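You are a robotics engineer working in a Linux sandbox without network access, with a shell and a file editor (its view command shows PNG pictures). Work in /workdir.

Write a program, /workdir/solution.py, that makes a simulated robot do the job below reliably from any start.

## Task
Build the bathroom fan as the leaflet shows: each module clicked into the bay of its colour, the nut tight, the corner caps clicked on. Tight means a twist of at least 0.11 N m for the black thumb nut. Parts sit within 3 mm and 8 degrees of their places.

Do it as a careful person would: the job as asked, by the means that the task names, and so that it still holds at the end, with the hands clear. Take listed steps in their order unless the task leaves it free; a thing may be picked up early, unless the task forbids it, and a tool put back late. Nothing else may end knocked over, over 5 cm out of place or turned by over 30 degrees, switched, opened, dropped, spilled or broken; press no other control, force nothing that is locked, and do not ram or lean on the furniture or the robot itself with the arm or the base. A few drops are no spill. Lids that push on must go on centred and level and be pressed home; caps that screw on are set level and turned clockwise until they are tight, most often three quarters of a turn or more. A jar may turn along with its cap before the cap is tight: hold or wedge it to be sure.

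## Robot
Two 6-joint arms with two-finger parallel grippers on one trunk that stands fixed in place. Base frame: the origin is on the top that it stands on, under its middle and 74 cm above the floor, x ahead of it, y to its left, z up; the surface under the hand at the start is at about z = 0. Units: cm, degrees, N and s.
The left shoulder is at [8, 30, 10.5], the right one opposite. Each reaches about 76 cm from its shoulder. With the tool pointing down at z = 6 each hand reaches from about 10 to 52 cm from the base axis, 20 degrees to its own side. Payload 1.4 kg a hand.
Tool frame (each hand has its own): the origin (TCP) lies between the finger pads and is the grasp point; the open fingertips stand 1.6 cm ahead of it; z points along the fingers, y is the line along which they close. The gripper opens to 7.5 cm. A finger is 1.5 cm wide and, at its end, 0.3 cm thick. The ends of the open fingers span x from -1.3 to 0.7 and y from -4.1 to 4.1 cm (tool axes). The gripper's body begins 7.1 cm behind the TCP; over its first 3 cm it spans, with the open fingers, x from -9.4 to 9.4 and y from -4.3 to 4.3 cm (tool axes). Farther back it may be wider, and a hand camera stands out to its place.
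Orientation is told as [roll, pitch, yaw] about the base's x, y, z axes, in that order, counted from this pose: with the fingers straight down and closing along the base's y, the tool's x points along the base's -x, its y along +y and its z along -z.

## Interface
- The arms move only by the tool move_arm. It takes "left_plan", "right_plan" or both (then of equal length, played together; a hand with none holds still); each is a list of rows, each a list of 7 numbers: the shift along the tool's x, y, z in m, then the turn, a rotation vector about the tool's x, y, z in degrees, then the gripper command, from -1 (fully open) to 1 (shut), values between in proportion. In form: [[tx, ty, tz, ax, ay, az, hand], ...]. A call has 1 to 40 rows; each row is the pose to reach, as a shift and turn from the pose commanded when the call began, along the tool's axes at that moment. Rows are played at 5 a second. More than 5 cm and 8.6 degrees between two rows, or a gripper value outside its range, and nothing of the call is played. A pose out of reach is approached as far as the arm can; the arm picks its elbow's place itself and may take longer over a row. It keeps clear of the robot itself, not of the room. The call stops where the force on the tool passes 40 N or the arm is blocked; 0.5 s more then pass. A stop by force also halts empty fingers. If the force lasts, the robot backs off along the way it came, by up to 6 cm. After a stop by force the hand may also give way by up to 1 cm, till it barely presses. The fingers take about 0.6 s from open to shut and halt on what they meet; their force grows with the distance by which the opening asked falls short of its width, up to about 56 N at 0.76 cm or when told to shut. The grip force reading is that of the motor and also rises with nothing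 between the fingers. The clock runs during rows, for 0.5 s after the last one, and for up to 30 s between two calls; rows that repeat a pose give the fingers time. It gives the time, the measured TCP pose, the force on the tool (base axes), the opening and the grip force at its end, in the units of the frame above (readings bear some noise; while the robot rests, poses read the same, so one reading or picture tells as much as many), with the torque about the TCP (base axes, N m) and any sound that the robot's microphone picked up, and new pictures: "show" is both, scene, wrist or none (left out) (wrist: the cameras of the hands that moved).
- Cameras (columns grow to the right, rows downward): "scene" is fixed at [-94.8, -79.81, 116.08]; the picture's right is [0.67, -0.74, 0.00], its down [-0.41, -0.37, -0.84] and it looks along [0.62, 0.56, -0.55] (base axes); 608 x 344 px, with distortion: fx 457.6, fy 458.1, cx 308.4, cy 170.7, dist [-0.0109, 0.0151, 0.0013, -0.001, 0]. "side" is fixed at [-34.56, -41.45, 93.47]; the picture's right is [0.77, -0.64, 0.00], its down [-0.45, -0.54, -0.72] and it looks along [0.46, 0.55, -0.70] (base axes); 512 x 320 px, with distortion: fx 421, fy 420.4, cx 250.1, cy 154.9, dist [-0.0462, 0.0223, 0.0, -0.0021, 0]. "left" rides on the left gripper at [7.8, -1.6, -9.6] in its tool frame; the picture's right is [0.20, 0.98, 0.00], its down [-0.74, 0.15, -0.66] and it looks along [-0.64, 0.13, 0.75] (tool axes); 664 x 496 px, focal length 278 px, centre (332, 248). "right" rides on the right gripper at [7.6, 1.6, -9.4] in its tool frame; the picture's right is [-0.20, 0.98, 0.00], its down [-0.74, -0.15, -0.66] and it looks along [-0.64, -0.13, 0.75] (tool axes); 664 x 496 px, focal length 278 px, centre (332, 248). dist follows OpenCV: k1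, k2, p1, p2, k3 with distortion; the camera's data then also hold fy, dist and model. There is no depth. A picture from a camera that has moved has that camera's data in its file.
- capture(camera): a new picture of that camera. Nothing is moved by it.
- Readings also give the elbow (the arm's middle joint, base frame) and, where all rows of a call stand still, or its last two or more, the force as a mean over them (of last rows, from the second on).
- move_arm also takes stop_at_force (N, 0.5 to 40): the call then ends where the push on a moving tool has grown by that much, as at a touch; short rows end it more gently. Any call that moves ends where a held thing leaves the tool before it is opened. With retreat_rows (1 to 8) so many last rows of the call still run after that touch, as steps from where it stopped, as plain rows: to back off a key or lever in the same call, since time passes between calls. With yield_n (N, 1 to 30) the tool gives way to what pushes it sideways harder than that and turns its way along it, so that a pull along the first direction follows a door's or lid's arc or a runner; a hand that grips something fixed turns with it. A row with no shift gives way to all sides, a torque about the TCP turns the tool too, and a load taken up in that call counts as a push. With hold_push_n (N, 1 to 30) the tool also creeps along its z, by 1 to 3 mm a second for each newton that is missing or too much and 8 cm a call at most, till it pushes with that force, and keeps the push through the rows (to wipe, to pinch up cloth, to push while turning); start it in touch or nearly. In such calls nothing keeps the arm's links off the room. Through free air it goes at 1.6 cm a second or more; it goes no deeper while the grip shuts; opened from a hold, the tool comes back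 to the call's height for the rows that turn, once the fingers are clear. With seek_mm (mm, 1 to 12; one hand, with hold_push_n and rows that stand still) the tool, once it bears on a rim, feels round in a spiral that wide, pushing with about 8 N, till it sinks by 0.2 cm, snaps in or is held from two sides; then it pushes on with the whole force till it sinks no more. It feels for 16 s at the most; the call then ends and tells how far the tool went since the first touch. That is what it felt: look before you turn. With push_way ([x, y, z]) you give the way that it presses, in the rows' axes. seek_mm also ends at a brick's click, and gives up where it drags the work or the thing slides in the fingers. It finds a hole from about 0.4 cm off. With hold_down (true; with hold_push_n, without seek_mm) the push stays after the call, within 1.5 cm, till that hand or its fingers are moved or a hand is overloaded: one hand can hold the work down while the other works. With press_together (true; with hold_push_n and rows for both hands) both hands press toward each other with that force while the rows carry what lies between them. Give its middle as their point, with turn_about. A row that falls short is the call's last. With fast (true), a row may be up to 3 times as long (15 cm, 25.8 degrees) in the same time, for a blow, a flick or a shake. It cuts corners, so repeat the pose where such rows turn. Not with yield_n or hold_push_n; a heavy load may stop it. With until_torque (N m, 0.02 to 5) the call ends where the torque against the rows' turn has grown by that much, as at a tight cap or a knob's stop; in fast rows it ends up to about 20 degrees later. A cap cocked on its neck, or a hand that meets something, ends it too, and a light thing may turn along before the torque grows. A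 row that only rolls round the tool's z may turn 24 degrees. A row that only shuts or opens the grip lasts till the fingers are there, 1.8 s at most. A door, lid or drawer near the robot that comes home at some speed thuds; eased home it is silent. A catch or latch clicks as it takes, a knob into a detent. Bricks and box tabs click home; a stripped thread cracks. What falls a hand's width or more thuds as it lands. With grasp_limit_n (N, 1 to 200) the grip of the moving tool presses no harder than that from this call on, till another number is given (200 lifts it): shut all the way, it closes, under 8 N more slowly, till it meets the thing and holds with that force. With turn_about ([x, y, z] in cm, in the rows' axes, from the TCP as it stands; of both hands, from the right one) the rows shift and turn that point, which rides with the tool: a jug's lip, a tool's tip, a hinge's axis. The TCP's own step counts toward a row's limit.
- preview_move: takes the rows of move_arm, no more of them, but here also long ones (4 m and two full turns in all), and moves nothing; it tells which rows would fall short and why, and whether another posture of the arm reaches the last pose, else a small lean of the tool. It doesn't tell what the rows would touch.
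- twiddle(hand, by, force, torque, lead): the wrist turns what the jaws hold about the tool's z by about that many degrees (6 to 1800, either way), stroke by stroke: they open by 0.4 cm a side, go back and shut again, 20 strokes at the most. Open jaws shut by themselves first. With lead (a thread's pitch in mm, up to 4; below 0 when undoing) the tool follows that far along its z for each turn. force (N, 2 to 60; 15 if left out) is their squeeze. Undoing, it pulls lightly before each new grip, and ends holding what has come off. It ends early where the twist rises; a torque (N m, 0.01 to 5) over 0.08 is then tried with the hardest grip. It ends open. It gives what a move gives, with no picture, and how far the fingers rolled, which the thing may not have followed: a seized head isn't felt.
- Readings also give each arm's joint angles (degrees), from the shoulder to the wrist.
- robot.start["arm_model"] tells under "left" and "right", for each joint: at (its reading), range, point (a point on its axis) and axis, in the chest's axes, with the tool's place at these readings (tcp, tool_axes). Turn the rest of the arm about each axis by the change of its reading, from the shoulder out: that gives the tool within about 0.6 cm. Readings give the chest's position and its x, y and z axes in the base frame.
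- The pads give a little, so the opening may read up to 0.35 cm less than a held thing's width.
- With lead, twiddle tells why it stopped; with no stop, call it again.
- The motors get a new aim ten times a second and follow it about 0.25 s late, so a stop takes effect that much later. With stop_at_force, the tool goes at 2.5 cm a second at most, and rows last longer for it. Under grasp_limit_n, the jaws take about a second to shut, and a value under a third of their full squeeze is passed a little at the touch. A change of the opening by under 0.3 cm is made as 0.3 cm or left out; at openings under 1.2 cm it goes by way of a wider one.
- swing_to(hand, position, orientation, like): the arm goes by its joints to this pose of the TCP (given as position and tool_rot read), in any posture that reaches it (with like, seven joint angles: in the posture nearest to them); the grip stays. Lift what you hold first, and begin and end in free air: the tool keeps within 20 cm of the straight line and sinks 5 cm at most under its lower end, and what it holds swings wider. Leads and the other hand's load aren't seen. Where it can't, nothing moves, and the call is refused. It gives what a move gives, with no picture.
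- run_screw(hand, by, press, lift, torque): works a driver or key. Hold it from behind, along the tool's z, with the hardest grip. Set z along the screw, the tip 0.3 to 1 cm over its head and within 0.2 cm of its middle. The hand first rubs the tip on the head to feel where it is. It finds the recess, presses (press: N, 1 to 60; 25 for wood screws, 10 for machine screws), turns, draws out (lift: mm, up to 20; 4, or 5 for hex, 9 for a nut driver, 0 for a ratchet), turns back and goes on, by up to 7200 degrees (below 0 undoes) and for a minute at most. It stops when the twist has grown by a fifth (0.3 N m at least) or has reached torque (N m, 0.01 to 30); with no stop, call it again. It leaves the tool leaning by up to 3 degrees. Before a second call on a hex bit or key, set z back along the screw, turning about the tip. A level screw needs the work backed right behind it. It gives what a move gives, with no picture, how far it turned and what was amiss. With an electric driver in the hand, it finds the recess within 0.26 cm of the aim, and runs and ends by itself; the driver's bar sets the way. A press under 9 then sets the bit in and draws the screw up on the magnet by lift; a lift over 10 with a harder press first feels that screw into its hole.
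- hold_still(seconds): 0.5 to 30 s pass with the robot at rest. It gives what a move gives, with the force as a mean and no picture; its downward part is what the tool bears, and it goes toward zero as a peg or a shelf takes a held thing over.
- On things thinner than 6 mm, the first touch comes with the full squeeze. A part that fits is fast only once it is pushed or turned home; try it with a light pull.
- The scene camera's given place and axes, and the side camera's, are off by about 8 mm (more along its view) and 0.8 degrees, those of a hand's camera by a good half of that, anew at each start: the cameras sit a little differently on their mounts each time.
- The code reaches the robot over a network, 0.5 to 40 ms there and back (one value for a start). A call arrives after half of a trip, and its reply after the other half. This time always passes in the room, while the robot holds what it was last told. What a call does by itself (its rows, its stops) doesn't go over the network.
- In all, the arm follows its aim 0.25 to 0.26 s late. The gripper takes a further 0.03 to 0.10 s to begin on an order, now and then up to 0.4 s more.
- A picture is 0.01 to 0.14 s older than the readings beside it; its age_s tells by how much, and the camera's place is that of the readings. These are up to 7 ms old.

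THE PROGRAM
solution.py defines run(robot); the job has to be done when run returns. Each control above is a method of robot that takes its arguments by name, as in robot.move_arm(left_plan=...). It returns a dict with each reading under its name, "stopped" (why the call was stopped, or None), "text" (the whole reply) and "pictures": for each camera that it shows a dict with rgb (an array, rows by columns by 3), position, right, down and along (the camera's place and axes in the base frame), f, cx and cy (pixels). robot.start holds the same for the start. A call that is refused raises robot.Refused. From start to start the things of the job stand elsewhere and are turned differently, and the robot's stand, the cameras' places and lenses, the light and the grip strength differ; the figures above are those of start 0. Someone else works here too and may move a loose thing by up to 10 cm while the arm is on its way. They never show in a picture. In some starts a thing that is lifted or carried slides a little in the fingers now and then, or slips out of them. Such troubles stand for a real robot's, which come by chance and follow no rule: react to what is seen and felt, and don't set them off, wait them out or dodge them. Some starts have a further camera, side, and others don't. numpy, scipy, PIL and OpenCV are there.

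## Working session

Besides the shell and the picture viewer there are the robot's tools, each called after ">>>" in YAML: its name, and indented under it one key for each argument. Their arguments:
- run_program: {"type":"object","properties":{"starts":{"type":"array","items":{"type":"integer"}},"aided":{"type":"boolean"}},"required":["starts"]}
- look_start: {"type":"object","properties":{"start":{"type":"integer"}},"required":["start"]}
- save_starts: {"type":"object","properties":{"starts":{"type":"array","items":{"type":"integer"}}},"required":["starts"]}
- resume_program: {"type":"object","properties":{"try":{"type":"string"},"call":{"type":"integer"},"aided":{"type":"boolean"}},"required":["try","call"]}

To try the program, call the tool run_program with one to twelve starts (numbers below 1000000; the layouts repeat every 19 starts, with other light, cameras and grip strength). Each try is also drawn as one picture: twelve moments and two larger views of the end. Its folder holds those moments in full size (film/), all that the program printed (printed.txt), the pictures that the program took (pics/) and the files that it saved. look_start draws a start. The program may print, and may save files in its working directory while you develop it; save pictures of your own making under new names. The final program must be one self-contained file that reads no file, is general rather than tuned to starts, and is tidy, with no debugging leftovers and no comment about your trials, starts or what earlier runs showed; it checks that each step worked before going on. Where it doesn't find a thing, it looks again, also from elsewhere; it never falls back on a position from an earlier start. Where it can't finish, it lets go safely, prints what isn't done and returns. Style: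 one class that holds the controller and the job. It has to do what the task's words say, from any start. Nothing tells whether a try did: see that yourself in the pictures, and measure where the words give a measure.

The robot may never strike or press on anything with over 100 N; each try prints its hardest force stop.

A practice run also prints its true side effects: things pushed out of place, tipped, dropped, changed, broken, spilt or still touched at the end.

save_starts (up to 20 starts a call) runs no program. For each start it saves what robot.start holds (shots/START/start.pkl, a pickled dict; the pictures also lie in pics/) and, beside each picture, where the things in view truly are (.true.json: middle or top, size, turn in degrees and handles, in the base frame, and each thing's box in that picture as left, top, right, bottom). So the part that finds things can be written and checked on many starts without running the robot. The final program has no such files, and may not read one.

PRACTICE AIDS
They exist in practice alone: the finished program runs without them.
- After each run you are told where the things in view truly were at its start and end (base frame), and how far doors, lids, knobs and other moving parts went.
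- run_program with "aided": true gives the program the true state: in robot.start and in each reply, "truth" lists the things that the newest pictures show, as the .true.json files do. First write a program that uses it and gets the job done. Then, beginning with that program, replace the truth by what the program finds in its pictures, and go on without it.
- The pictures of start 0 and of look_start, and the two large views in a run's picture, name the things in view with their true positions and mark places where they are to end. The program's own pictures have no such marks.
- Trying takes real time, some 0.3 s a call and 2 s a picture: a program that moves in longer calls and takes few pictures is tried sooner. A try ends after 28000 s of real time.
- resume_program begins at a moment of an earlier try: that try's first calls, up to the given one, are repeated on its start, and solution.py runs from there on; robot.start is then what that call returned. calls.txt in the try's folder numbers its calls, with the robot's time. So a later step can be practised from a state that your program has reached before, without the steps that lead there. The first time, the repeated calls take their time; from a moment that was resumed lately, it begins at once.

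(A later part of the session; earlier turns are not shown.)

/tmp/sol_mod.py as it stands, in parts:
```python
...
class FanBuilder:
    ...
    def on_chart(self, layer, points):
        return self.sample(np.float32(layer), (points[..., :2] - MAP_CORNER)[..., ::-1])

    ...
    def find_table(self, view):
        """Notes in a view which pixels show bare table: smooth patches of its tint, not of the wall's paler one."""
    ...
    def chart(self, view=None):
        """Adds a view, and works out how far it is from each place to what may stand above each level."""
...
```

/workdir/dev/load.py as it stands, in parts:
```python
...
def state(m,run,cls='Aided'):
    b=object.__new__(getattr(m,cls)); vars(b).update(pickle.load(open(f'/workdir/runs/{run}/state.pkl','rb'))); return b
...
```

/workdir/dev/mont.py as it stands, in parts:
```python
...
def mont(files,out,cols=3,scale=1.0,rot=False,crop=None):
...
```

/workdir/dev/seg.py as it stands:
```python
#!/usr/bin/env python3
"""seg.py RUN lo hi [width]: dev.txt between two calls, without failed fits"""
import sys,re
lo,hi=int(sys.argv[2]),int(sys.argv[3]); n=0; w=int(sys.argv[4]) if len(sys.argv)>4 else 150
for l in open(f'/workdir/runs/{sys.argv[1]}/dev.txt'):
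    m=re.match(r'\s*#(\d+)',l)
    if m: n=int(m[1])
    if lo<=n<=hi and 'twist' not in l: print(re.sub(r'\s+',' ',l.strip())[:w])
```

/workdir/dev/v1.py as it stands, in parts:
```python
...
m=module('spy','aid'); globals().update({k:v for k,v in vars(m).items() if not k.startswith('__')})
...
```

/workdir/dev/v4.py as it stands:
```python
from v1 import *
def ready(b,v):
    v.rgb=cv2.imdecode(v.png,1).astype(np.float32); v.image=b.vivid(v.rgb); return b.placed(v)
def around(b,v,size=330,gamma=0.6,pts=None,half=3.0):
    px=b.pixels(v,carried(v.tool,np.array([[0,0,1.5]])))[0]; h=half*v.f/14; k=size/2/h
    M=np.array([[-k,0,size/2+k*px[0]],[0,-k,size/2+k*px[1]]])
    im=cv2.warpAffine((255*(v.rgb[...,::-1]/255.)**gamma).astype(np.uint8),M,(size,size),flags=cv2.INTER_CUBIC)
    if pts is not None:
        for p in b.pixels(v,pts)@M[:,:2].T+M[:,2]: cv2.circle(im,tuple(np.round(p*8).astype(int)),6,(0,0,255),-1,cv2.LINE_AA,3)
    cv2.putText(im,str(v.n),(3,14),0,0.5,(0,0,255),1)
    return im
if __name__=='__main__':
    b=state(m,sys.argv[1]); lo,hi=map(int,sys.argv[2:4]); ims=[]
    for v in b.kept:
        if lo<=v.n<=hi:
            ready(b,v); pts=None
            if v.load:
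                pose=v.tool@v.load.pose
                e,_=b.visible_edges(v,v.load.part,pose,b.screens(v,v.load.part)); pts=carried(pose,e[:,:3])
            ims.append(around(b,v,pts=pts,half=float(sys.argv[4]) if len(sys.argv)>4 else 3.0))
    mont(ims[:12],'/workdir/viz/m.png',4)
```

```bash
cd /workdir/dev; cat v14.py; cat cal1.py; cd ..; python3 dev/seg.py 039_start136 370 420 170
```

```text
"""v14.py RUN [first last] : replays the charting with the current code and shows each view's table mask"""
from v4 import *
run=sys.argv[1]; lo,hi=(int(sys.argv[2]),int(sys.argv[3])) if len(sys.argv)>2 else (0,99)
b=state(m,run); S=b.surveys; kept={v.n:v for v in b.kept if v.survey}; b.kept=None
for p in b.parts: p.pose,p.fitted=None,False
b.surveys=[s for s in S if s.arm is None or s.n==0]; b.chart(); ims=[]
def chartim():
    t=np.zeros((240,320,3),np.uint8); ch=cv2.resize(np.uint8(b.table*255)[::-1,::-1],None,fx=1.6,fy=1.6,interpolation=0); t[:ch.shape[0],:ch.shape[1]]=ch[...,None]; return t
ims.append(chartim()); k=0
for s in S:
    if s.arm is None or s.n==0 or s.n not in kept: continue
    before=b.table.copy()
    v=ready(b,Record(**vars(kept[s.n]))); b.chart(v)
    new=np.argwhere(b.table&~before)+MAP_CORNER
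    print(k,s.n,s.arm.name,len(new),'y',new[:,1].min(initial=99),new[:,1].max(initial=-99),'x',new[:,0].min(initial=99),new[:,0].max(initial=-99),None if v.table_tint is None else v.table_tint.round(3))
    if lo<=k<=hi:
        im=np.clip(v.rgb[...,::-1],0,255).astype(np.uint8).copy(); im[v.table>0.5,2]=np.minimum(im[v.table>0.5,2].astype(int)+90,255)
        im=cv2.resize(im,(320,240)); cv2.putText(im,f'{k}:{s.n}',(5,20),0,0.7,(0,0,255),2); ims.append(im)
    k+=1
ims.append(chartim())
mont(ims,'/workdir/viz/m.png',5)
"""cal1.py RUN [nonotice] : replays the first surveys' calibration with the current code"""
from v4 import *
import io,contextlib,os
def replay(run,notice=True,count=8,verbose=True):
    b=state(m,run); final=b.estimate.copy(); S=b.surveys; kept=[v for v in b.kept if v.survey][:count]; b.kept=None
    for p in b.parts: p.pose,p.fitted=None,False
    b.housing.pose=None; b.sightings=[]; b.leads=[]; b.estimate=b.estimate*0; b.covariance=np.diag(np.r_[[1e3]*3,ARM_DOUBT**2,ARM_DOUBT**2])
    for a in b.arms: a.fingers=[]; a.known=False
    b.surveys=[s for s in S if s.arm is None or s.n==0]; b.chart(); out=[]
    b.robot=Record(true=lambda k:None,housing0=None,n=0)
    for v in kept:
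        if v.arm is not kept[0].arm: break
        v=ready(b,Record(**vars(v))); buf=io.StringIO()
        with contextlib.redirect_stdout(buf):
            b.measure_fingers(v); ok=b.sight_housing(v); e1=b.estimate.copy()
            FanBuilder.take_in(b,v) if notice else b.chart(v)
        out.append(ok)
        if verbose:
            print(v.n,ok,[l.split(' off')[0][-10:] for l in buf.getvalue().splitlines() if 'housing' in l],e1[:3].round(1),e1[v.arm.unknowns][:11].round(1))
            if np.abs(e1-b.estimate).max()>0.3: print('     after parts',b.estimate[:3].round(1),b.estimate[v.arm.unknowns][:11].round(1))
    return b,out,final
if __name__=='__main__':
    replay(sys.argv[1],len(sys.argv)<3)
#370 survey left [84. 28. 60. 77. 15. 37.] cam [13. 64. 22.] miss ['motor']
#372 survey left [100. 31. 53. 78. 1. 21.] cam [ 2. 65. 24.] miss ['motor']
#375 survey left [ 13. -5. 121. 75. 6. -77.] cam [19. 47. 19.] miss ['motor']
#375 motor q0.15 n17 off 1.44 1.71 -0.23 0.2 0.1 30.0
#375 motor q0.25 n28 off 1.62 1.88 -0.14 -0.0 0.2 22.9
#375 motor q0.23 n28 off -0.06 -0.01 -0.00 0.2 0.3 5.2
#375 motor q0.14 n15 off 0.62 0.37 -0.06 0.0 -0.1 1.7
#375 motor q0.12 n13 off 0.04 -0.23 0.02 -0.0 -0.2 -27.4
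#375 motor q0.12 n14 off -0.49 -0.30 0.20 0.1 -0.1 -1.7
#375 motor q0.09 n11 off 3.11 0.75 -0.03 -0.0 0.0 -12.1
#375 motor q0.15 n18 off -0.51 0.12 -0.02 -0.0 0.1 42.5
#375 motor q0.13 n16 off 0.49 -0.25 -0.01 0.1 0.2 0.4
#381 survey right [-12. -12. 101. 82. -18. -77.] cam [ 31. -25. 25.] miss ['motor']
#381 motor q0.41 n7 off -0.37 1.51 -2.33 -0.0 -0.7 -9.6
#381 motor q0.24 n6 off -0.51 1.35 -2.56 0.0 -0.4 0.8
#381 motor q0.00 not in view
#381 motor q0.19 n23 off -0.13 -0.68 -0.14 0.4 -2.5 -26.0
#381 motor q0.21 n23 off -0.22 -0.77 -0.07 0.2 -1.3 -6.8
#381 motor q0.33 n36 off -0.03 -0.00 -0.04 0.7 -0.6 1.8
#383 survey right [ 58. 21. 61. 81. -9. -83.] cam [18. 9. 28.] miss ['motor', 'nut', 'blue', 'black', 'orange', 'green', 'cap', 'cap', 'cap', 'cap']
#383 cap q0.93 n54 off -0.23 0.28 0.03 0.8 -0.8 -0.4
FOUND cap q0.93 err [5.61 5.09] z 0.03
#383 orange q0.60 n32 off -0.05 0.24 0.16 0.0 0.6 37.0
#383 orange q0.43 n23 off 0.56 0.09 -0.01 -1.0 0.3 23.2
#383 orange q1.00 n53 off 0.00 0.23 0.36 0.4 -0.4 34.1
#383 orange q1.00 n53 off 0.01 0.23 0.35 0.8 -0.3 4.5
#383 orange q1.00 n53 off 0.02 0.24 0.34 1.2 -0.2 -25.1
#383 orange q1.00 n53 off 0.03 0.24 0.34 1.8 -0.5 -54.6
FOUND orange q1.00 err [3.55 6.75] z 0.17 yaw err 10.2
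#383 cap q0.62 n36 off -0.19 -1.02 -0.42 -0.1 -0.3 0.1
#383 blue q0.91 n43 off 0.08 -0.38 0.10 1.3 -0.7 29.6
#383 blue q0.94 n44 off 0.08 -0.39 0.09 1.3 -0.1 -0.2
#383 blue q0.94 n44 off 0.08 -0.40 0.08 1.3 0.2 -30.1
#383 blue q0.49 n23 off 0.12 -0.90 -0.21 -1.0 -0.3 26.7
#383 blue q0.77 n36 off 0.38 -0.16 0.79 3.0 1.4 0.4
#383 blue q0.79 n37 off 0.39 -0.17 0.74 2.8 1.7 -28.7
FOUND blue q0.94 err [4.26 3.54] z 0.06 yaw err 11.9
#383 black q0.71 n36 off -0.03 -0.69 -1.20 -0.4 0.2 -0.7
#383 black q0.96 n49 off -0.35 -0.70 -0.03 0.2 -0.8 56.8
#383 black q0.96 n49 off -0.35 -0.70 -0.02 0.3 -0.6 27.0
#383 black q0.96 n49 off -0.35 -0.70 -0.03 0.4 -0.4 -2.8
#383 black q0.41 n21 off -0.57 -0.34 0.21 0.6 -0.1 -21.0
#383 black q0.69 n35 off 0.03 -0.66 -1.27 -0.6 -0.0 27.9
#383 cap q0.41 n24 off 1.10 0.57 1.83 -0.6 -0.2 -0.0
#383 cap q0.57 n33 off -0.83 -0.48 0.01 -1.6 -0.1 0.0
#383 cap q0.00 not in view
#383 cap q0.57 n21 off 0.27 0.23 0.19 -0.3 0.1 0.0
#383 cap q0.95 n35 off -0.10 -0.70 0.03 0.7 -0.7 -0.3
#383 motor q0.30 n18 off -1.17 -0.72 -0.39 -2.3 -0.0 9.3
#383 motor q0.22 n17 off -1.48 -0.82 -0.36 -2.8 -0.2 6.2
#383 motor q0.21 n17 off -0.07 -0.11 -0.05 -1.5 -0.3 2.0
#383 black q0.34 n13 off -0.74 -1.50 2.48 -0.3 -0.0 5.1
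#383 black q0.12 n6 off -1.12 -1.20 1.65 0.1 -0.0 -12.4
#383 black q0.21 n7 off -0.44 -1.56 2.82 -0.4 0.1 17.3
#383 black q0.27 n9 off -0.20 -1.29 2.45 -0.1 0.0 5.0
#383 black q0.17 n8 off -0.58 -0.95 1.33 0.1 -0.0 -14.1
#383 black q0.36 n14 off -0.55 -1.26 2.02 -0.8 -0.0 33.4
#383 nut q0.11 n5 off 1.19 1.74 -1.40 -0.1 -0.1 -0.0
#383 nut q0.12 n5 off 0.53 0.35 -0.04 -0.1 -0.0 -0.0
#383 nut q0.57 n33 off 0.93 -0.44 -0.04 1.3 0.3 -0.3
#383 cap q0.25 n13 off -0.81 2.24 0.04 -0.2 -0.0 -0.1
#383 nut q0.13 n5 off 0.28 2.41 -0.62 -0.1 -0.2 0.0
#383 motor q0.11 n8 off 0.27 -1.02 2.29 -0.3 0.2 12.0
#383 motor q0.15 n13 off 0.45 0.46 -0.40 -0.4 0.1 1.8
#383 motor q0.11 n9 off -0.68 -0.40 1.73 0.6 0.2 3.9
#383 cap q0.48 n28 off 1.08 1.26 0.51 1.0 0.3 0.1
#385 survey right [ 72. 12. 82. 57. -15. -80.] cam [10. 11. 24.] miss ['motor', 'nut', 'black', 'green', 'cap', 'cap', 'cap']
#385 cap q0.97 n37 off -0.05 0.11 -0.57 0.9 -0.5 -0.2
#385 cap q0.40 n23 off -0.57 -0.14 -0.29 0.4 -0.2 -0.0
#385 cap q0.79 n27 off 0.30 0.29 1.51 0.5 -0.1 -0.0
#385 cap q0.00 not in view
#385 black q0.40 n12 off 0.72 0.38 0.22 -0.5 -0.0 16.7
#385 black q0.47 n14 off 0.73 -1.19 0.75 0.5 0.1 -10.8
#385 black q0.31 n16 off -0.21 -0.90 0.17 0.1 0.1 -6.3
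#385 black q0.31 n13 off -0.15 -0.36 0.02 -0.1 0.2 13.9
#385 black q0.42 n17 off -0.10 -0.28 0.04 -0.4 0.1 15.5
#385 black q0.43 n16 off 0.21 0.17 0.06 0.3 -0.1 -12.9
#385 cap q0.57 n33 off -0.24 1.36 1.56 0.5 -0.3 -0.1
#385 cap q0.29 n17 off 0.20 0.27 0.00 0.3 -0.1 0.1
#385 motor q0.23 n23 off 0.51 0.03 -0.38 -1.4 -1.1 7.7
#385 motor q0.19 n20 off 0.10 0.06 -0.17 -4.1 -1.6 61.0
#385 motor q0.25 n26 off 0.04 -0.05 -0.10 -2.9 0.1 6.6
#385 black q0.38 n14 off 0.23 0.15 0.11 -0.4 -0.1 16.7
#385 black q0.34 n13 off 0.05 0.02 0.04 0.2 0.0 -7.8
#385 black q0.04 n2 off -1.46 -1.50 0.18 0.2 -0.1 -6.3
#385 black q0.25 n8 off 0.50 0.26 0.36 -0.5 -0.0 13.0
#385 black q0.09 n3 off 0.17 0.06 0.15 -0.0 0.0 1.2
#385 black q0.35 n13 off 0.15 -0.01 0.26 -1.5 -0.1 43.3
#385 nut q0.26 n15 off -0.09 -0.52 0.10 -0.1 0.1 0.0
#385 motor q0.41 n45 off 0.73 1.66 1.25 -1.2 -0.8 16.5
#385 motor q0.42 n46 off 1.41 2.89 1.02 -1.1 1.4 -13.6
#385 motor q0.52 n53 off 0.03 -0.08 -0.02 -1.5 0.9 3.1
#385 motor q0.29 n17 off 1.47 -0.18 0.64 -0.4 0.2 9.3
#385 motor q0.23 n20 off -0.28 -1.24 0.27 -0.9 0.5 22.2
#385 motor q0.18 n14 off -0.50 -0.55 -0.77 -1.8 0.1 8.8
#385 motor q0.32 n35 off -0.08 0.30 0.82 -1.0 0.1 15.3
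#385 motor q0.42 n53 off -0.01 1.49 -0.38 1.0 0.9 0.1
#385 motor q0.33 n36 off 0.09 -0.05 1.09 -0.3 0.0 0.7
#385 nut q0.15 n6 off 0.01 -1.42 1.12 -0.0 0.1 0.0
#385 cap q0.41 n24 off -0.29 1.74 0.44 -0.2 -0.0 0.1
#385 nut q0.12 n5 off 0.84 2.23 -1.14 -0.2 -0.0 0.0
#385 nut q0.10 n5 off -0.77 -1.72 2.07 -0.0 0.0 0.0
#385 nut q0.19 n6 off 0.83 -0.15 0.24 -0.2 0.0 -0.0
#385 cap q0.43 n25 off -0.53 1.45 -0.82 -0.1 0.1 -0.0
#385 nut q0.08 n4 off 0.39 0.53 -0.41 -0.1 -0.1 0.0
#385 motor q0.00 not in view
#385 motor q0.00 not in view
#385 nut q0.41 n12 off 0.61 0.24 0.10 -0.1 0.0 -0.0
#385 black q0.35 n9 off 0.61 0.25 0.13 -0.8 -0.1 24.2
#385 black q0.48 n13 off 0.29 1.14 -0.07 0.0 0.0 -3.2
#385 black q0.52 n14 off 0.27 1.19 -0.07 0.6 0.1 -32.2
#385 black q0.35 n8 off 1.09 0.27 0.25 -0.6 -0.1 22.7
#385 black q0.38 n8 off 0.92 0.81 0.13 0.0 0.0 -3.1
#385 black q0.04 n1 off 1.11 -0.00 0.31 -0.1 0.0 4.4
#387 survey right [ 32. 38. 46. 78. 7. -67.] cam [36. 3. 26.] miss ['motor', 'nut', 'black', 'green', 'cap', 'cap', 'cap']
#387 cap q0.93 n54 off -0.01 0.33 0.04 0.4 -2.1 -2.7
FOUND cap q0.93 err [6.66 6.69] z 0.03
#387 cap q0.95 n55 off 0.10 0.26 0.05 1.1 -1.7 -4.6
FOUND cap q0.95 err [5.88 5.94] z 0.04
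#387 cap q0.62 n36 off 1.14 2.19 -0.17 -0.1 -0.1 -0.0
#387 cap q0.12 n5 off 0.18 3.05 -0.23 -0.0 -0.5 -0.1
#387 cap q0.31 n18 off 2.12 -0.07 0.69 0.1 0.3 0.0
#387 cap q0.09 n4 off -0.15 -2.62 0.55 0.1 0.0 0.0
#387 nut q0.13 n6 off 0.08 -0.73 0.76 0.0 -0.4 -0.5
#387 cap q0.34 n20 off 0.39 0.21 0.19 0.3 -0.0 -0.5
#387 nut q0.11 n5 off -0.17 -1.60 1.05 0.1 -0.5 -0.4
#387 black q0.46 n17 off 0.16 0.32 -0.26 0.1 -0.2 -0.6
#387 black q0.42 n16 off -0.06 -1.29 1.26 0.1 -0.5 -25.3
#387 black q0.43 n22 off -2.55 -1.37 0.93 -0.3 -0.5 30.5
#387 black q0.37 n11 off 0.43 -1.65 1.76 -0.0 -0.4 2.1
#387 black q0.33 n10 off 0.42 -1.72 1.83 0.1 -0.4 -25.7
#387 black q0.39 n16 off 0.01 -0.58 0.55 -0.2 -0.4 32.6
#387 cap q0.17 n10 off -0.07 1.41 -0.50 -0.2 0.1 0.0
#387 motor q0.35 n39 off 0.22 0.18 0.51 0.5 1.6 13.3
#387 motor q0.39 n46 off 0.63 0.28 0.41 0.8 -2.1 10.7
#387 motor q0.38 n45 off -0.26 -0.06 -0.50 -0.8 -0.5 8.1
#387 nut q0.14 n5 off 0.67 1.00 -0.21 -0.1 -0.1 -0.0
#387 motor q0.42 n29 off 0.31 -0.79 1.41 -0.7 0.2 17.2
#387 motor q0.38 n33 off -0.07 -0.52 0.50 0.0 0.5 4.3
#387 motor q0.42 n26 off -0.06 -0.11 0.03 -0.8 0.0 2.1
#387 motor q0.14 n8 off 0.73 -1.29 1.18 0.1 -0.1 -0.3
#387 motor q0.14 n10 off 0.83 0.75 -0.42 -0.2 0.6 26.0
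#387 motor q0.15 n11 off -0.22 -0.15 0.50 -0.1 0.3 3.3
#387 cap q0.47 n27 off -0.53 -0.47 -0.21 0.2 -0.3 -0.1
#387 cap q0.40 n23 off -1.74 -0.36 0.14 0.1 -0.5 -0.0
#387 black q0.65 n24 off 0.88 1.36 0.17 -0.4 0.1 3.3
#387 black q0.53 n20 off 0.89 1.31 0.16 0.3 0.2 -18.8
#387 black q0.54 n21 off 0.70 1.51 0.17 0.3 0.4 -28.6
#387 black q0.39 n20 off 1.42 2.19 0.13 -0.3 0.2 1.3
#387 black q0.33 n17 off 1.19 2.10 -0.08 -0.4 0.1 8.9
#387 black q0.64 n23 off 0.86 1.37 0.17 -1.1 0.2 25.3
#387 nut q0.15 n5 off 0.33 1.48 -0.11 -0.1 -0.2 -1.1
#389 survey right [ 80. 4. 84. 82. 6. -45.] cam [ 1. -6. 29.] miss ['motor', 'nut', 'black', 'green', 'cap']
#389 cap q0.00 not in view
#389 motor q0.03 n3 off 0.01 -0.05 -0.15 -0.0 0.0 0.0
#389 motor q0.03 n2 off -0.26 0.44 1.43 -0.1 -0.0 -0.0
#389 motor q0.10 n5 off 0.14 0.06 0.47 -0.2 0.0 -0.7
#389 black q0.24 n8 off 0.77 0.03 0.84 0.0 0.1 -20.8
#389 black q0.33 n15 off 0.09 -0.01 0.10 -0.1 -0.2 35.6
#389 black q0.34 n15 off 0.17 -0.07 0.20 0.0 -0.1 6.9
#389 black q0.33 n15 off 0.11 -0.00 0.12 0.1 0.1 -22.3
#389 black q0.29 n10 off 0.11 0.56 0.02 -0.2 -0.2 25.7
#389 black q0.27 n9 off 1.09 -0.28 1.28 -0.1 -0.0 5.8
#389 nut q0.13 n6 off -0.57 0.37 -0.29 0.0 -0.1 -0.2
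#389 black q0.28 n11 off 0.35 0.12 0.16 -0.0 0.1 -19.8
#389 black q0.39 n14 off 2.28 -1.19 1.39 -0.2 -0.3 34.3
#389 black q0.40 n14 off 1.20 -0.46 0.67 0.0 -0.1 6.1
#389 black q0.41 n14 off -0.15 0.42 -0.09 0.1 0.1 -22.1
#389 black q0.33 n10 off 1.15 0.16 0.59 -0.2 -0.2 27.5
#389 black q0.31 n9 off 1.74 -0.20 0.95 -0.1 -0.0 5.9
#389 nut q0.12 n7 off 0.80 -0.86 0.83 0.0 0.0 -0.1
#389 nut q0.11 n4 off -2.83 1.59 -0.54 0.4 -0.3 -1.2
#389 cap q0.36 n21 off -0.23 0.09 0.11 0.3 -0.1 -0.3
#389 black q0.33 n8 off 0.28 0.97 0.05 0.0 0.1 -20.5
#389 black q0.44 n14 off 0.92 0.02 0.22 -0.2 -0.2 35.3
#389 black q0.42 n14 off 2.44 -0.78 0.65 0.0 -0.1 5.8
#389 black q0.42 n14 off 2.55 -0.84 0.68 0.1 0.0 -23.2
#389 black q0.37 n10 off 2.33 -0.15 0.59 -0.2 -0.1 28.4
#389 black q0.33 n9 off 3.01 -0.49 0.78 -0.1 0.0 5.4
#389 nut q0.23 n8 off -0.49 0.56 -0.04 0.6 -0.2 -0.7
#389 nut q0.31 n18 off 0.02 0.18 -0.00 0.4 -0.2 -0.0
#389 black q0.41 n9 off -0.70 1.22 -0.04 0.0 0.0 -14.7
#389 black q0.63 n19 off -0.67 0.62 -0.00 0.1 -0.3 40.8
#389 black q0.60 n18 off -0.67 0.63 0.01 0.2 -0.3 12.5
#389 black q0.53 n16 off 0.72 0.23 0.06 0.2 0.0 -16.0
#389 black q0.45 n10 off -0.73 1.19 -0.07 -0.4 -0.1 22.2
#389 black q0.50 n11 off -0.66 1.20 -0.03 0.0 -0.1 11.4
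#391 survey right [ 67. 36. 43. 76. 12. -40.] cam [12. 9. 27.] miss ['motor', 'nut', 'black', 'green', 'cap']
#391 cap q0.82 n42 off 0.51 0.38 -0.88 0.5 0.3 -0.0
#391 cap q0.84 n36 off 0.54 0.45 0.98 -0.9 0.2 -0.1
#391 motor q0.44 n29 off -0.44 -0.51 -1.21 -3.4 2.2 41.9
#391 motor q0.34 n28 off -0.40 0.45 -1.86 -1.6 0.1 19.1
#391 motor q0.42 n25 off 0.01 -0.03 -0.00 -0.5 0.1 0.0
#391 cap q0.31 n18 off -0.17 1.02 1.76 0.1 0.9 -1.7
#391 cap q0.49 n26 off 2.59 1.07 0.34 0.4 0.2 -0.3
#391 black q0.51 n26 off 0.65 -0.48 -0.22 0.5 0.9 1.5
#391 black q0.51 n26 off 0.65 -0.49 -0.20 0.5 1.0 -28.1
#391 black q0.49 n25 off 0.12 -0.41 0.09 0.4 0.3 28.4
#391 black q1.00 n36 off -0.91 -1.28 0.64 1.1 -1.5 15.5
#391 black q0.53 n27 off 0.07 -1.09 0.76 0.2 0.4 -9.9
#391 black q0.51 n26 off 0.65 -0.51 -0.20 0.6 0.6 31.1
#391 black q0.21 n10 off -0.05 -0.12 -0.05 0.0 0.0 -19.2
#391 black q0.30 n14 off 0.49 -0.63 0.89 -0.3 -0.3 35.7
#391 black q0.36 n14 off -0.68 0.98 -1.09 0.0 0.0 1.0
#391 black q0.20 n10 off -0.90 0.18 -1.40 -0.1 0.0 -17.1
#391 black q0.26 n9 off 0.14 0.43 0.12 -0.3 -0.3 25.9
#391 black q0.27 n9 off 0.77 -0.31 1.24 -0.1 -0.1 6.3
#391 black q0.36 n13 off 0.54 -0.78 1.47 0.7 -0.1 -10.2
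#391 black q0.55 n22 off 0.50 -0.73 1.25 -0.2 -0.4 34.9
#391 black q0.27 n14 off -0.13 0.23 -0.30 -0.0 -0.0 7.8
#391 black q0.22 n11 off 0.15 -1.28 1.29 0.5 -0.4 -9.9
#391 black q0.42 n14 off 0.63 -0.38 1.58 -0.4 -0.1 20.6
#391 black q0.48 n16 off 0.66 -0.31 1.53 0.1 -0.1 6.4
#391 nut q0.38 n11 off -0.34 -0.03 -0.13 0.3 0.8 -1.2
#391 black q0.24 n11 off 0.93 -1.59 1.18 0.1 0.0 -19.9
#391 black q0.38 n14 off 0.90 -1.03 1.05 -0.3 -0.4 28.3
#391 black q0.35 n13 off 0.89 -1.03 1.06 0.0 -0.1 -0.2
#391 black q0.05 n2 off -0.08 0.04 -0.09 0.1 -0.0 -9.5
#391 black q0.28 n9 off 1.67 -1.42 1.90 -0.4 -0.2 25.4
#391 black q0.24 n8 off 0.37 0.30 0.33 -0.0 0.0 0.8
#391 motor q0.24 n26 off 0.45 -0.81 -0.96 2.7 -0.0 34.0
#391 motor q0.32 n35 off 0.56 -0.40 -1.29 1.4 -2.8 52.7
#391 motor q0.25 n27 off 0.21 -0.00 0.07 0.5 -2.8 8.1
#391 black q0.39 n13 off 0.19 0.27 0.13 -0.8 -0.5 54.1
#391 black q0.38 n13 off 0.19 0.28 0.12 -0.3 -0.3 26.2
#391 black q0.38 n13 off 0.14 0.34 0.09 0.0 0.0 -2.4
#391 black q0.11 n4 off -0.55 0.81 -0.34 -0.0 -0.0 -5.7
#391 black q0.28 n8 off 0.54 0.49 0.36 -0.4 -0.2 22.4
#391 black q0.28 n8 off 0.42 0.66 0.28 -0.0 0.0 -2.0
#391 nut q0.13 n5 off 0.83 -0.35 0.60 -0.1 0.0 -0.0
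#391 motor q0.25 n27 off -0.12 0.61 1.12 2.1 0.6 31.6
#391 motor q0.44 n34 off -0.12 -1.37 -3.38 0.3 -1.4 17.2
#391 motor q0.34 n32 off 0.74 0.25 3.29 -0.7 -1.4 0.9
#391 cap q0.71 n12 off -0.46 -0.62 -0.33 -0.0 0.9 -2.8
#391 nut q0.10 n6 off 0.38 -0.42 0.65 0.2 -0.1 0.0
#391 black q0.94 n17 off -0.26 -1.64 -1.40 0.1 0.8 0.8
#391 black q0.86 n12 off -0.27 -1.80 -1.52 0.1 0.9 -29.5
#391 black q0.00 not in view
#391 black q0.00 not in view
#391 black q0.00 not in view
#391 black q0.00 not in view
#391 nut q0.14 n6 off 0.48 -0.29 0.54 0.1 -0.1 0.0
#391 cap q0.54 n22 off 0.13 1.62 -0.02 -0.4 -0.0 0.5
#391 motor q0.40 n27 off -2.13 -0.46 -0.50 -1.3 -0.4 26.0
#391 motor q0.20 n24 off 0.88 -2.73 0.05 0.3 -0.4 23.9
#391 motor q0.39 n27 off 0.01 -0.01 -0.03 -0.1 -0.3 0.1
#391 nut q0.31 n18 off 0.17 -0.52 -1.18 0.3 0.4 -0.7
#391 black q0.43 n13 off 0.85 0.90 0.39 -0.8 -0.5 54.5
#391 black q0.45 n13 off 0.84 0.91 0.39 -0.4 -0.3 26.2
#391 black q0.45 n13 off 0.83 0.92 0.39 -0.0 0.1 -2.5
#391 black q0.45 n13 off 0.82 0.92 0.39 0.3 0.3 -31.2
#391 black q0.33 n17 off -0.33 -2.18 -0.18 -0.8 -0.2 -20.2
#391 black q0.25 n13 off -0.52 -2.94 -0.36 -1.1 -0.3 19.7
#393 survey right [ 50. 39. 42. 75. -1. -24.] cam [26. 3. 23.] miss ['motor', 'nut', 'black', 'green', 'cap']
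#393 black q0.71 n36 off 0.24 0.61 -1.41 -0.6 -0.5 -2.2
#393 black q0.49 n25 off -0.53 -0.11 -0.57 -0.3 -0.1 -2.0
#393 black q1.00 n51 off -0.03 0.03 -0.04 0.9 -1.1 27.2
#393 black q1.00 n51 off -0.02 0.04 -0.05 1.1 -0.8 -2.4
#393 black q1.00 n51 off -0.03 0.04 -0.05 1.4 -0.5 -32.0
#393 black q0.71 n36 off 0.24 0.62 -1.41 -0.9 -0.7 26.4
FOUND black q1.00 err [1.38 7.17] z -0.01 yaw err 11.4
#393 cap q0.55 n32 off -1.54 -1.54 -0.12 -0.0 -0.0 0.1
#393 nut q0.28 n16 off -0.15 -2.82 1.29 0.1 0.2 -0.0
#393 cap q0.54 n27 off 1.74 0.62 1.22 -0.3 0.5 -0.1
#393 nut q0.40 n23 off -0.19 -0.28 -0.06 -0.2 0.3 -0.0
#393 motor q0.20 n22 off 1.59 0.88 0.05 -0.9 0.7 0.7
#393 motor q0.21 n23 off 1.57 0.65 0.34 -0.6 1.4 14.7
#393 motor q0.27 n30 off -0.11 -0.13 0.12 -0.7 -0.2 7.9
#393 motor q0.54 n51 off 0.40 0.83 1.42 0.2 0.9 -31.5
#393 motor q0.35 n38 off -0.76 1.66 0.92 -0.3 0.6 -24.8
#393 motor q0.51 n47 off -0.05 -0.06 0.01 0.2 0.3 -2.1
#393 cap q0.43 n15 off 0.89 -0.37 0.30 -0.1 -0.1 -0.0
#393 motor q0.55 n16 off -3.43 -0.59 -0.48 0.0 -0.2 0.6
#393 motor q0.50 n13 off -2.61 -0.77 -0.65 -0.2 0.1 -0.1
#393 motor q0.52 n12 off 0.25 -0.23 -0.35 0.4 0.3 2.0
#393 nut q0.12 n5 off -0.45 1.63 -0.86 0.0 -0.1 0.0
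#393 cap q0.47 n27 off -1.24 -1.57 -0.05 0.5 -0.5 0.3
#393 motor q0.34 n30 off 1.41 -0.36 0.23 0.2 -0.6 15.7
#393 motor q0.30 n28 off 1.50 -0.32 0.12 0.3 -0.3 15.7
#393 motor q0.30 n26 off 0.02 0.02 -0.06 0.0 -0.2 0.2
#393 cap q0.76 n44 off -0.02 0.15 -0.53 -0.3 0.6 0.3
#393 nut q0.32 n12 off -0.28 0.36 -0.29 -0.1 -0.1 0.0
#393 nut q0.14 n5 off 0.46 0.16 0.56 0.0 -0.0 0.0
#395 survey right [ 7. 29. 53. 83. -14. -11.] cam [ 37. -24. 25.] miss ['motor', 'nut', 'green', 'cap']
#395 cap q0.45 n26 off -1.77 -0.60 -0.27 0.4 -0.7 -0.7
#398 survey right [76. 31. 53. 81. 19. 44.] cam [19. 1. 23.] miss ['motor', 'nut', 'green', 'cap']
#398 cap q0.00 not in view
#398 cap q0.55 n32 off -0.50 -0.26 0.52 0.0 0.2 0.0
#398 motor q0.17 n19 off -0.05 0.92 2.01 -0.0 0.5 -0.2
#398 motor q0.31 n30 off -0.82 1.04 1.88 0.1 0.3 -23.5
#398 motor q0.29 n27 off -0.07 -0.06 0.03 -0.2 0.8 -3.4
#398 cap q0.47 n27 off 0.83 -0.98 0.31 1.0 -0.5 -0.3
#398 cap q0.57 n33 off 0.55 2.14 1.90 0.0 0.4 -0.1
#398 nut q0.38 n22 off 0.22 0.42 0.28 -0.8 0.3 -0.1
#398 cap q0.59 n34 off -1.33 -0.33 0.39 -0.5 -0.5 -0.1
#398 cap q0.00 not in view
#398 cap q0.34 n20 off -0.45 0.08 0.03 0.2 -0.2 0.0
#400 survey right [ 96. -22. 109. 80. 14. 61.] cam [ 13. -17. 24.] miss ['motor', 'nut', 'green', 'cap']
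#400 cap q0.55 n32 off -0.23 -0.48 -0.29 -0.2 0.3 -0.3
#400 nut q0.36 n21 off 0.27 -0.01 -0.22 -0.3 0.4 -0.2
#400 cap q0.45 n26 off 0.15 -0.39 -0.62 0.0 0.5 -0.1
#400 cap q0.50 n29 off -0.12 -1.71 -2.30 0.2 0.1 0.0
#400 cap q0.60 n35 off -1.73 0.72 1.93 0.3 -0.3 0.2
#400 motor q0.40 n48 off 0.10 -1.50 -0.98 1.0 0.8 9.4
#400 motor q0.36 n40 off 0.36 -1.61 -0.90 1.2 -0.2 0.8
#400 motor q0.38 n42 off -0.01 -0.05 0.05 0.1 0.8 -4.1
#400 motor q0.24 n26 off -0.05 -1.20 -3.32 -0.7 0.6 -31.8
#400 motor q0.30 n33 off 0.30 -1.40 -3.07 0.4 -0.4 20.9
#400 motor q0.31 n34 off 0.04 -0.03 -0.02 0.1 -0.7 3.6
#403 survey right [ 39. 42. 28. 74. -11. -24.] cam [36. -1. 25.] miss ['motor', 'nut', 'green', 'cap']
#403 cap q0.40 n23 off -0.81 2.43 -0.28 -0.0 -0.1 0.0
#403 motor q0.21 n23 off 1.85 1.92 2.33 -0.2 0.7 0.1
#403 motor q0.28 n34 off 0.21 -0.71 0.46 0.3 -0.6 -9.0
#403 motor q0.28 n33 off 0.16 0.49 0.12 -0.0 -0.7 -2.3
#403 motor q0.25 n27 off 0.24 1.35 2.41 -0.3 -0.4 -0.0
#403 motor q0.19 n23 off 0.16 1.48 0.25 0.1 0.2 -6.3
#403 motor q0.25 n27 off -0.10 -0.04 0.06 -0.1 -0.3 0.0
#403 motor q0.33 n36 off 0.71 0.74 2.51 0.0 0.4 11.0
#403 motor q0.38 n45 off 0.24 0.96 0.46 -0.9 -0.7 -3.7
#403 motor q0.38 n45 off -0.01 0.02 0.09 -0.3 -1.0 -2.0
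#403 cap q0.29 n17 off 0.63 0.40 0.07 0.6 -0.3 -0.4
#403 nut q0.52 n30 off -0.78 2.14 -0.04 -0.1 -0.7 0.0
#403 motor q0.29 n32 off 0.01 0.85 -0.08 0.3 0.3 7.6
#403 motor q0.27 n34 off -0.41 0.85 -0.31 1.0 -1.5 27.0
#403 motor q0.35 n42 off 0.12 0.09 0.02 0.9 -0.4 9.6
#403 cap q0.57 n33 off -0.02 -1.03 0.82 0.0 -0.1 0.0
#405 survey right [-17. -11. 97. 81. -7. -58.] cam [ 28. -26. 27.] miss ['motor', 'nut', 'green', 'cap']
#405 cap q0.47 n27 off 2.00 1.46 -0.01 0.0 0.2 0.1
#405 cap q0.38 n22 off -1.25 -2.05 0.48 0.1 0.1 -0.0
#408 survey right [ 79. 16. 79. 80. 14. -31.] cam [ 3. -3. 26.] miss ['motor', 'nut', 'green', 'cap']
#408 cap q0.90 n52 off -0.35 0.08 -0.03 1.4 -0.9 0.0
#408 cap q0.95 n55 off -0.21 -0.05 -0.10 1.2 -1.1 -0.1
#408 cap q0.19 n11 off 1.56 -1.91 0.25 0.1 0.1 -0.0
#408 nut q0.15 n7 off 0.19 0.09 0.09 0.2 -0.0 -0.6
#408 nut q0.14 n6 off 2.71 -0.56 0.73 0.2 0.1 -0.3
#408 nut q0.33 n15 off 0.40 0.15 0.38 0.2 -0.0 -0.2
#408 cap q0.66 n38 off 2.14 -0.62 1.71 0.7 0.0 0.0
#408 motor q0.37 n44 off -0.15 0.13 -0.52 0.0 0.6 -25.5
#408 motor q0.37 n41 off 0.23 0.92 0.40 -0.2 1.5 -31.7
#408 motor q0.34 n37 off -0.40 -0.04 -1.23 -0.1 -0.4 0.0
#408 cap q0.52 n30 off 1.43 -1.17 -0.24 0.5 -0.4 0.6
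#408 motor q0.38 n26 off 0.09 1.10 -0.63 -0.5 0.6 39.5
#408 motor q0.49 n26 off 0.02 1.32 -0.54 1.8 0.8 39.3
#408 motor q0.42 n29 off 0.05 -0.03 -0.02 0.5 0.7 0.6
#408 cap q0.41 n16 off -0.74 0.12 -0.08 -0.3 -0.3 -0.6
#408 motor q0.16 n9 off 1.42 0.72 0.88 -0.3 0.2 1.6
#408 motor q0.32 n15 off 1.48 0.95 0.69 1.4 0.1 39.4
#408 motor q0.27 n17 off 0.11 -0.05 0.37 0.4 -0.0 3.2
#408 cap q0.36 n21 off 0.97 -0.44 0.77 0.3 0.0 -0.1
#408 nut q0.24 n8 off -0.57 0.43 -0.03 0.2 -0.1 -0.9
#408 nut q0.38 n22 off -0.31 -0.29 -0.37 -0.5 0.3 0.0
#410 survey right [ 50. 40. 34. 68. -10. -47.] cam [29. 10. 26.] miss ['motor', 'nut', 'green', 'cap']
#410 cap q0.36 n21 off 0.60 -0.01 0.14 -0.4 -0.0 0.1
#410 motor q0.36 n40 off 0.22 0.22 0.44 -0.1 0.3 21.0
#410 motor q0.38 n47 off 0.28 0.13 0.61 -1.8 -2.1 -9.3
#410 motor q0.30 n33 off -0.07 -0.04 -0.05 -1.3 -0.4 6.3
#412 survey right [ 46. 54. 28. 71. 15. -77.] cam [32. 16. 24.] miss ['motor', 'nut', 'green', 'cap']
#412 cap q0.91 n53 off -0.09 -0.27 0.36 -0.1 -1.2 0.6
FOUND cap q0.91 err [0.34 6.45] z 0.24
#412 nut q0.84 n49 off -0.06 -0.12 0.19 0.9 -0.1 0.1
FOUND nut q0.84 err [2.44 6.24] z 0.14
#412 motor q0.23 n12 off 0.30 1.92 -0.06 -0.1 0.4 1.0
#412 motor q0.22 n13 off -0.33 0.01 -0.05 -0.2 0.8 9.1
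#412 motor q0.12 n9 off -0.14 -0.80 0.29 0.2 3.4 -0.2
#412 motor q0.18 n12 off 1.22 2.98 -0.26 -0.6 -0.5 -34.2
#412 motor q0.19 n21 off -0.10 -1.37 0.24 0.1 -1.3 -12.0
#412 motor q0.21 n23 off 0.05 -0.03 -0.03 0.2 -0.9 0.5
#412 motor q0.35 n39 off 0.22 -0.15 0.22 -0.6 1.3 24.5
#412 motor q0.36 n44 off 0.93 -0.43 -0.14 -0.9 0.1 -8.8
#412 motor q0.32 n35 off -0.10 -0.00 -0.18 -0.5 0.2 2.8
#414 survey right [ -5. 20. 67. 77. -23. -57.] cam [ 42. -25. 23.] miss ['motor', 'green']
#414 motor q0.15 n17 off 0.38 0.89 -0.56 -0.8 0.9 22.2
#414 motor q0.12 n13 off 1.42 0.05 0.56 -0.8 0.8 14.2
#414 motor q0.15 n17 off -0.25 -0.29 -1.21 -0.8 0.2 6.9
#414 motor q0.23 n27 off 0.69 -0.39 0.89 -1.7 1.5 50.5
#414 motor q0.16 n18 off 0.40 -0.05 1.02 0.0 0.0 -4.5
#414 motor q0.17 n19 off 0.14 0.19 -0.08 -1.6 1.7 7.7
#418 survey left [ 97. -22. 108. 81. 13. 61.] cam [11. 47. 25.] miss ['motor', 'green']
```

```bash
cd /workdir/dev; cat > v16.py <<'EOF'
"""v16.py RUN x y : replays the charting and tells when a place becomes free at each level"""
from v4 import *
run=sys.argv[1]; P=np.array([float(sys.argv[2]),float(sys.argv[3])])
b=state(m,run); S=b.surveys; kept={v.n:v for v in b.kept if v.survey}; b.kept=None
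for p in b.parts: p.pose,p.fitted=None,False
b.surveys=[s for s in S if s.arm is None or s.n==0]; b.chart(); last=None; k=0
def rep(tag):
    global last
    now=[round(float(b.on_chart(mm,P[None])[0]),0) for mm in b.margins]
    if now!=last: print(tag,now)
    last=now
rep('fixed')
for s in S:
    if s.arm is None or s.n==0 or s.n not in kept: continue
    v=ready(b,Record(**vars(kept[s.n]))); b.chart(v); rep((k,s.n,s.arm.name)); k+=1
EOF
python3 v16.py 039_start136 50 -27
```

```text
fixed [-4.0, -4.0, -4.0, -4.0]
(1, 12, 'left') [-2.0, -0.0, -0.0, -0.0]
(11, 36, 'right') [-2.0, -0.0, 11.0, 11.0]
(51, 381, 'right') [-2.0, -0.0, 16.0, 16.0]
(58, 395, 'right') [2.0, 2.0, 16.0, 16.0]
(66, 414, 'right') [2.0, 2.0, 20.0, 20.0]
(72, 430, 'left') [4.0, 21.0, 21.0, 21.0]
(83, 456, 'left') [18.0, 21.0, 21.0, 21.0]
(96, 485, 'left') [24.0, 24.0, 29.0, 29.0]
```

```bash
cd /workdir/dev; python3 v14.py 039_start136 11 11 | sed -n 10,13p; python3 - <<'EOF'
from v4 import *
run='039_start136'
b=state(m,run); kept={v.n:v for v in b.kept if v.survey}; b.kept=None
ims=[]
for n in (36,381,395):
    v=ready(b,Record(**vars(kept[n]))); b.find_table(v)
    im=np.clip(v.rgb[...,::-1],0,255).astype(np.uint8).copy(); ims.append(im.copy()); im[v.table>0.5,2]=np.minimum(im[v.table>0.5,2].astype(int)+90,255); ims.append(im); print(v.camera[:3,3].round(1), v.table_tint)
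mont([cv2.resize(i,(498,372)) for i in ims[0::2]+ims[1::2]],'/workdir/viz/m.png',3)
EOF
```

```text
9 28 left 409 y -49.0 6.0 x -11.0 45.0 [4.87 0.18 0.01]
10 34 right 102 y -24.0 32.0 x 33.0 75.0 [4.8  0.18 0.05]
11 36 right 225 y -37.0 53.0 x 3.0 63.0 [4.86 0.17 0.05]
12 38 right 16 y 14.0 16.0 x 19.0 28.0 [4.96 0.16 0.05]
[ -0.3 -12.2  25.7] [4.85 0.17 0.05]
[ 30.6 -25.   24.5] [5.01 0.13 0.05]
[ 37.1 -24.3  24.9] [4.83 0.18 0.04]
```

View /workdir/viz/m.png

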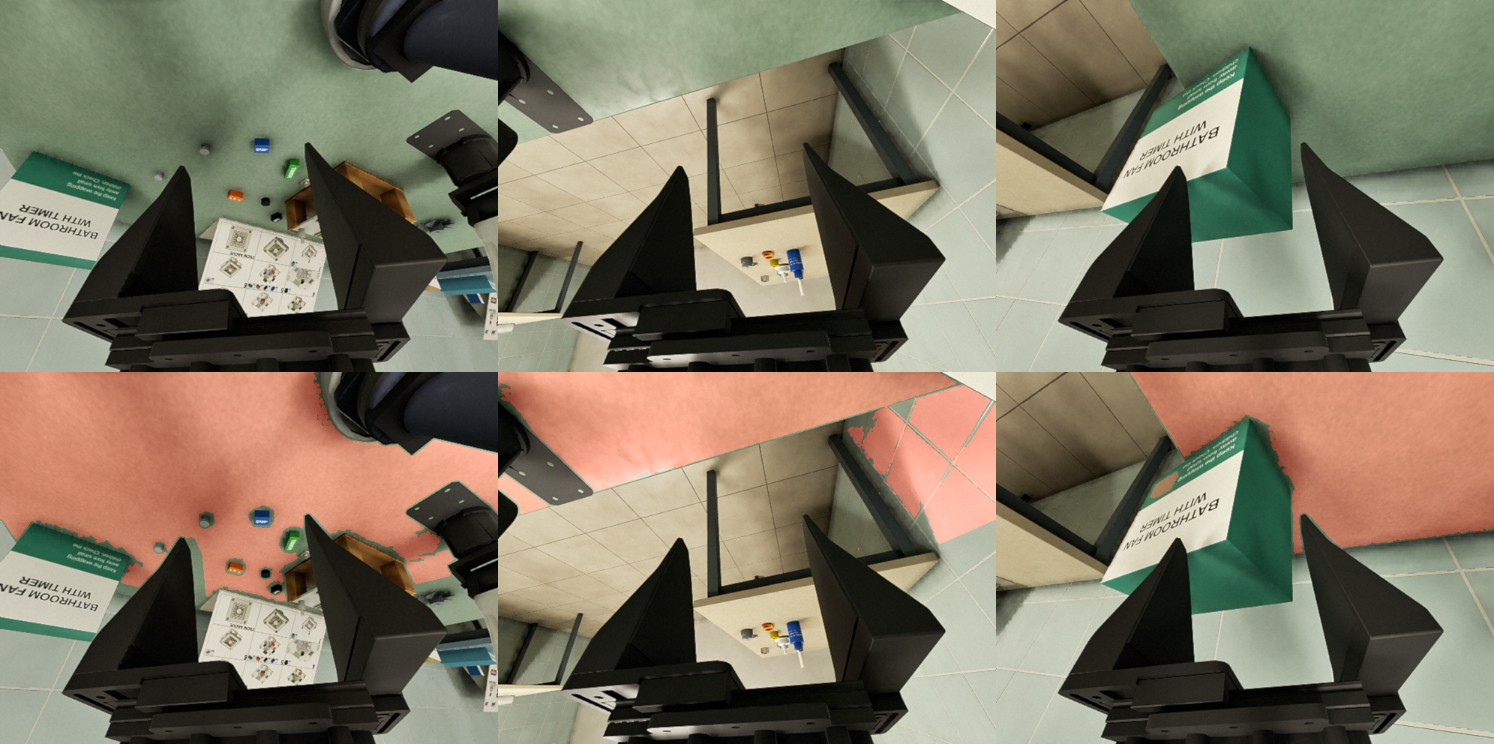

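```bash
cd /workdir/dev; cat rd.py | head -30; python3 rd.py 039_start136 9 15 left; sed -n 9,16p ../runs/039_start136/calls.txt | cut -c1-260; ls ../runs/039_start136/pics | head -20; cat ../runs/039_start136/pics/$(ls ../runs/039_start136/pics | grep json | sed -n 8p)
```

```text
"""rd.py RUN lo hi arm: readings"""
import pickle,sys,numpy as np
log=pickle.load(open(f'/workdir/runs/{sys.argv[1]}/log.pkl','rb')); a=sys.argv[4]
for n in range(int(sys.argv[2]),int(sys.argv[3])+1):
    name,kw,r=log[n]
    if isinstance(r,str) or a+'_position' not in r: print(n,name); continue
    print(n,name,len(kw.get(a+'_plan',[])),r[a+'_position'],r[a+'_tool_rot'],'F',r[a+'_force'],'w',r[a+'_width'],'J',[round(x) for x in r[a+'_joint angles']],'el',r[a+'_elbow'],r['stopped'] or '')
9 preview_move
10 move_arm 14 [18.95, 39.97, 22.48] [5.9, -34.8, 0.9] F [-1.1, 1.1, 1.6] w 7.49 J [-49, -37, 0, 109, 80, 69, -41] el [-3.19, 19.38, 31.5] 
11 preview_move
12 move_arm 12 [14.38, 15.57, 26.52] [-24.8, -23.8, -6.2] F [1.6, 2.7, -2.5] w 7.49 J [46, -35, 0, 99, 83, 85, 36] el [-3.21, 39.51, 31.99] 
13 preview_move
14 move_arm 11 [34.46, 24.83, 14.47] [22.0, 5.1, -38.6] F [-0.1, -0.1, 0.0] w 7.49 J [25, 10, 0, 92, 77, 113, -14] el [12.2, 27.1, 36.49] 
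15 preview_move
9 9.2 s preview_move
10 12.5 s move_arm
11 14.1 s preview_move
12 17.0 s move_arm
13 22.4 s preview_move
14 25.4 s move_arm
15 30.7 s preview_move
16 33.0 s move_arm
000_left.json
000_left.png
000_right.json
000_right.png
000_scene.json
000_scene.png
000_side.json
000_side.png
008_scene.json
008_scene.png
009_side.json
009_side.png
011_left.json
011_left.png
014_left.json
014_left.png
017_left.json
017_left.png
020_left.json
020_left.png
{"position": [3.7, 19.29, 31.93], "right": [0.0774, 0.8862, -0.4568], "down": [0.502, 0.3612, 0.7858], "along": [0.8613, -0.2902, -0.417], "f": 278.4, "cx": 332.0, "cy": 248.0, "age_s": 0.022}
```

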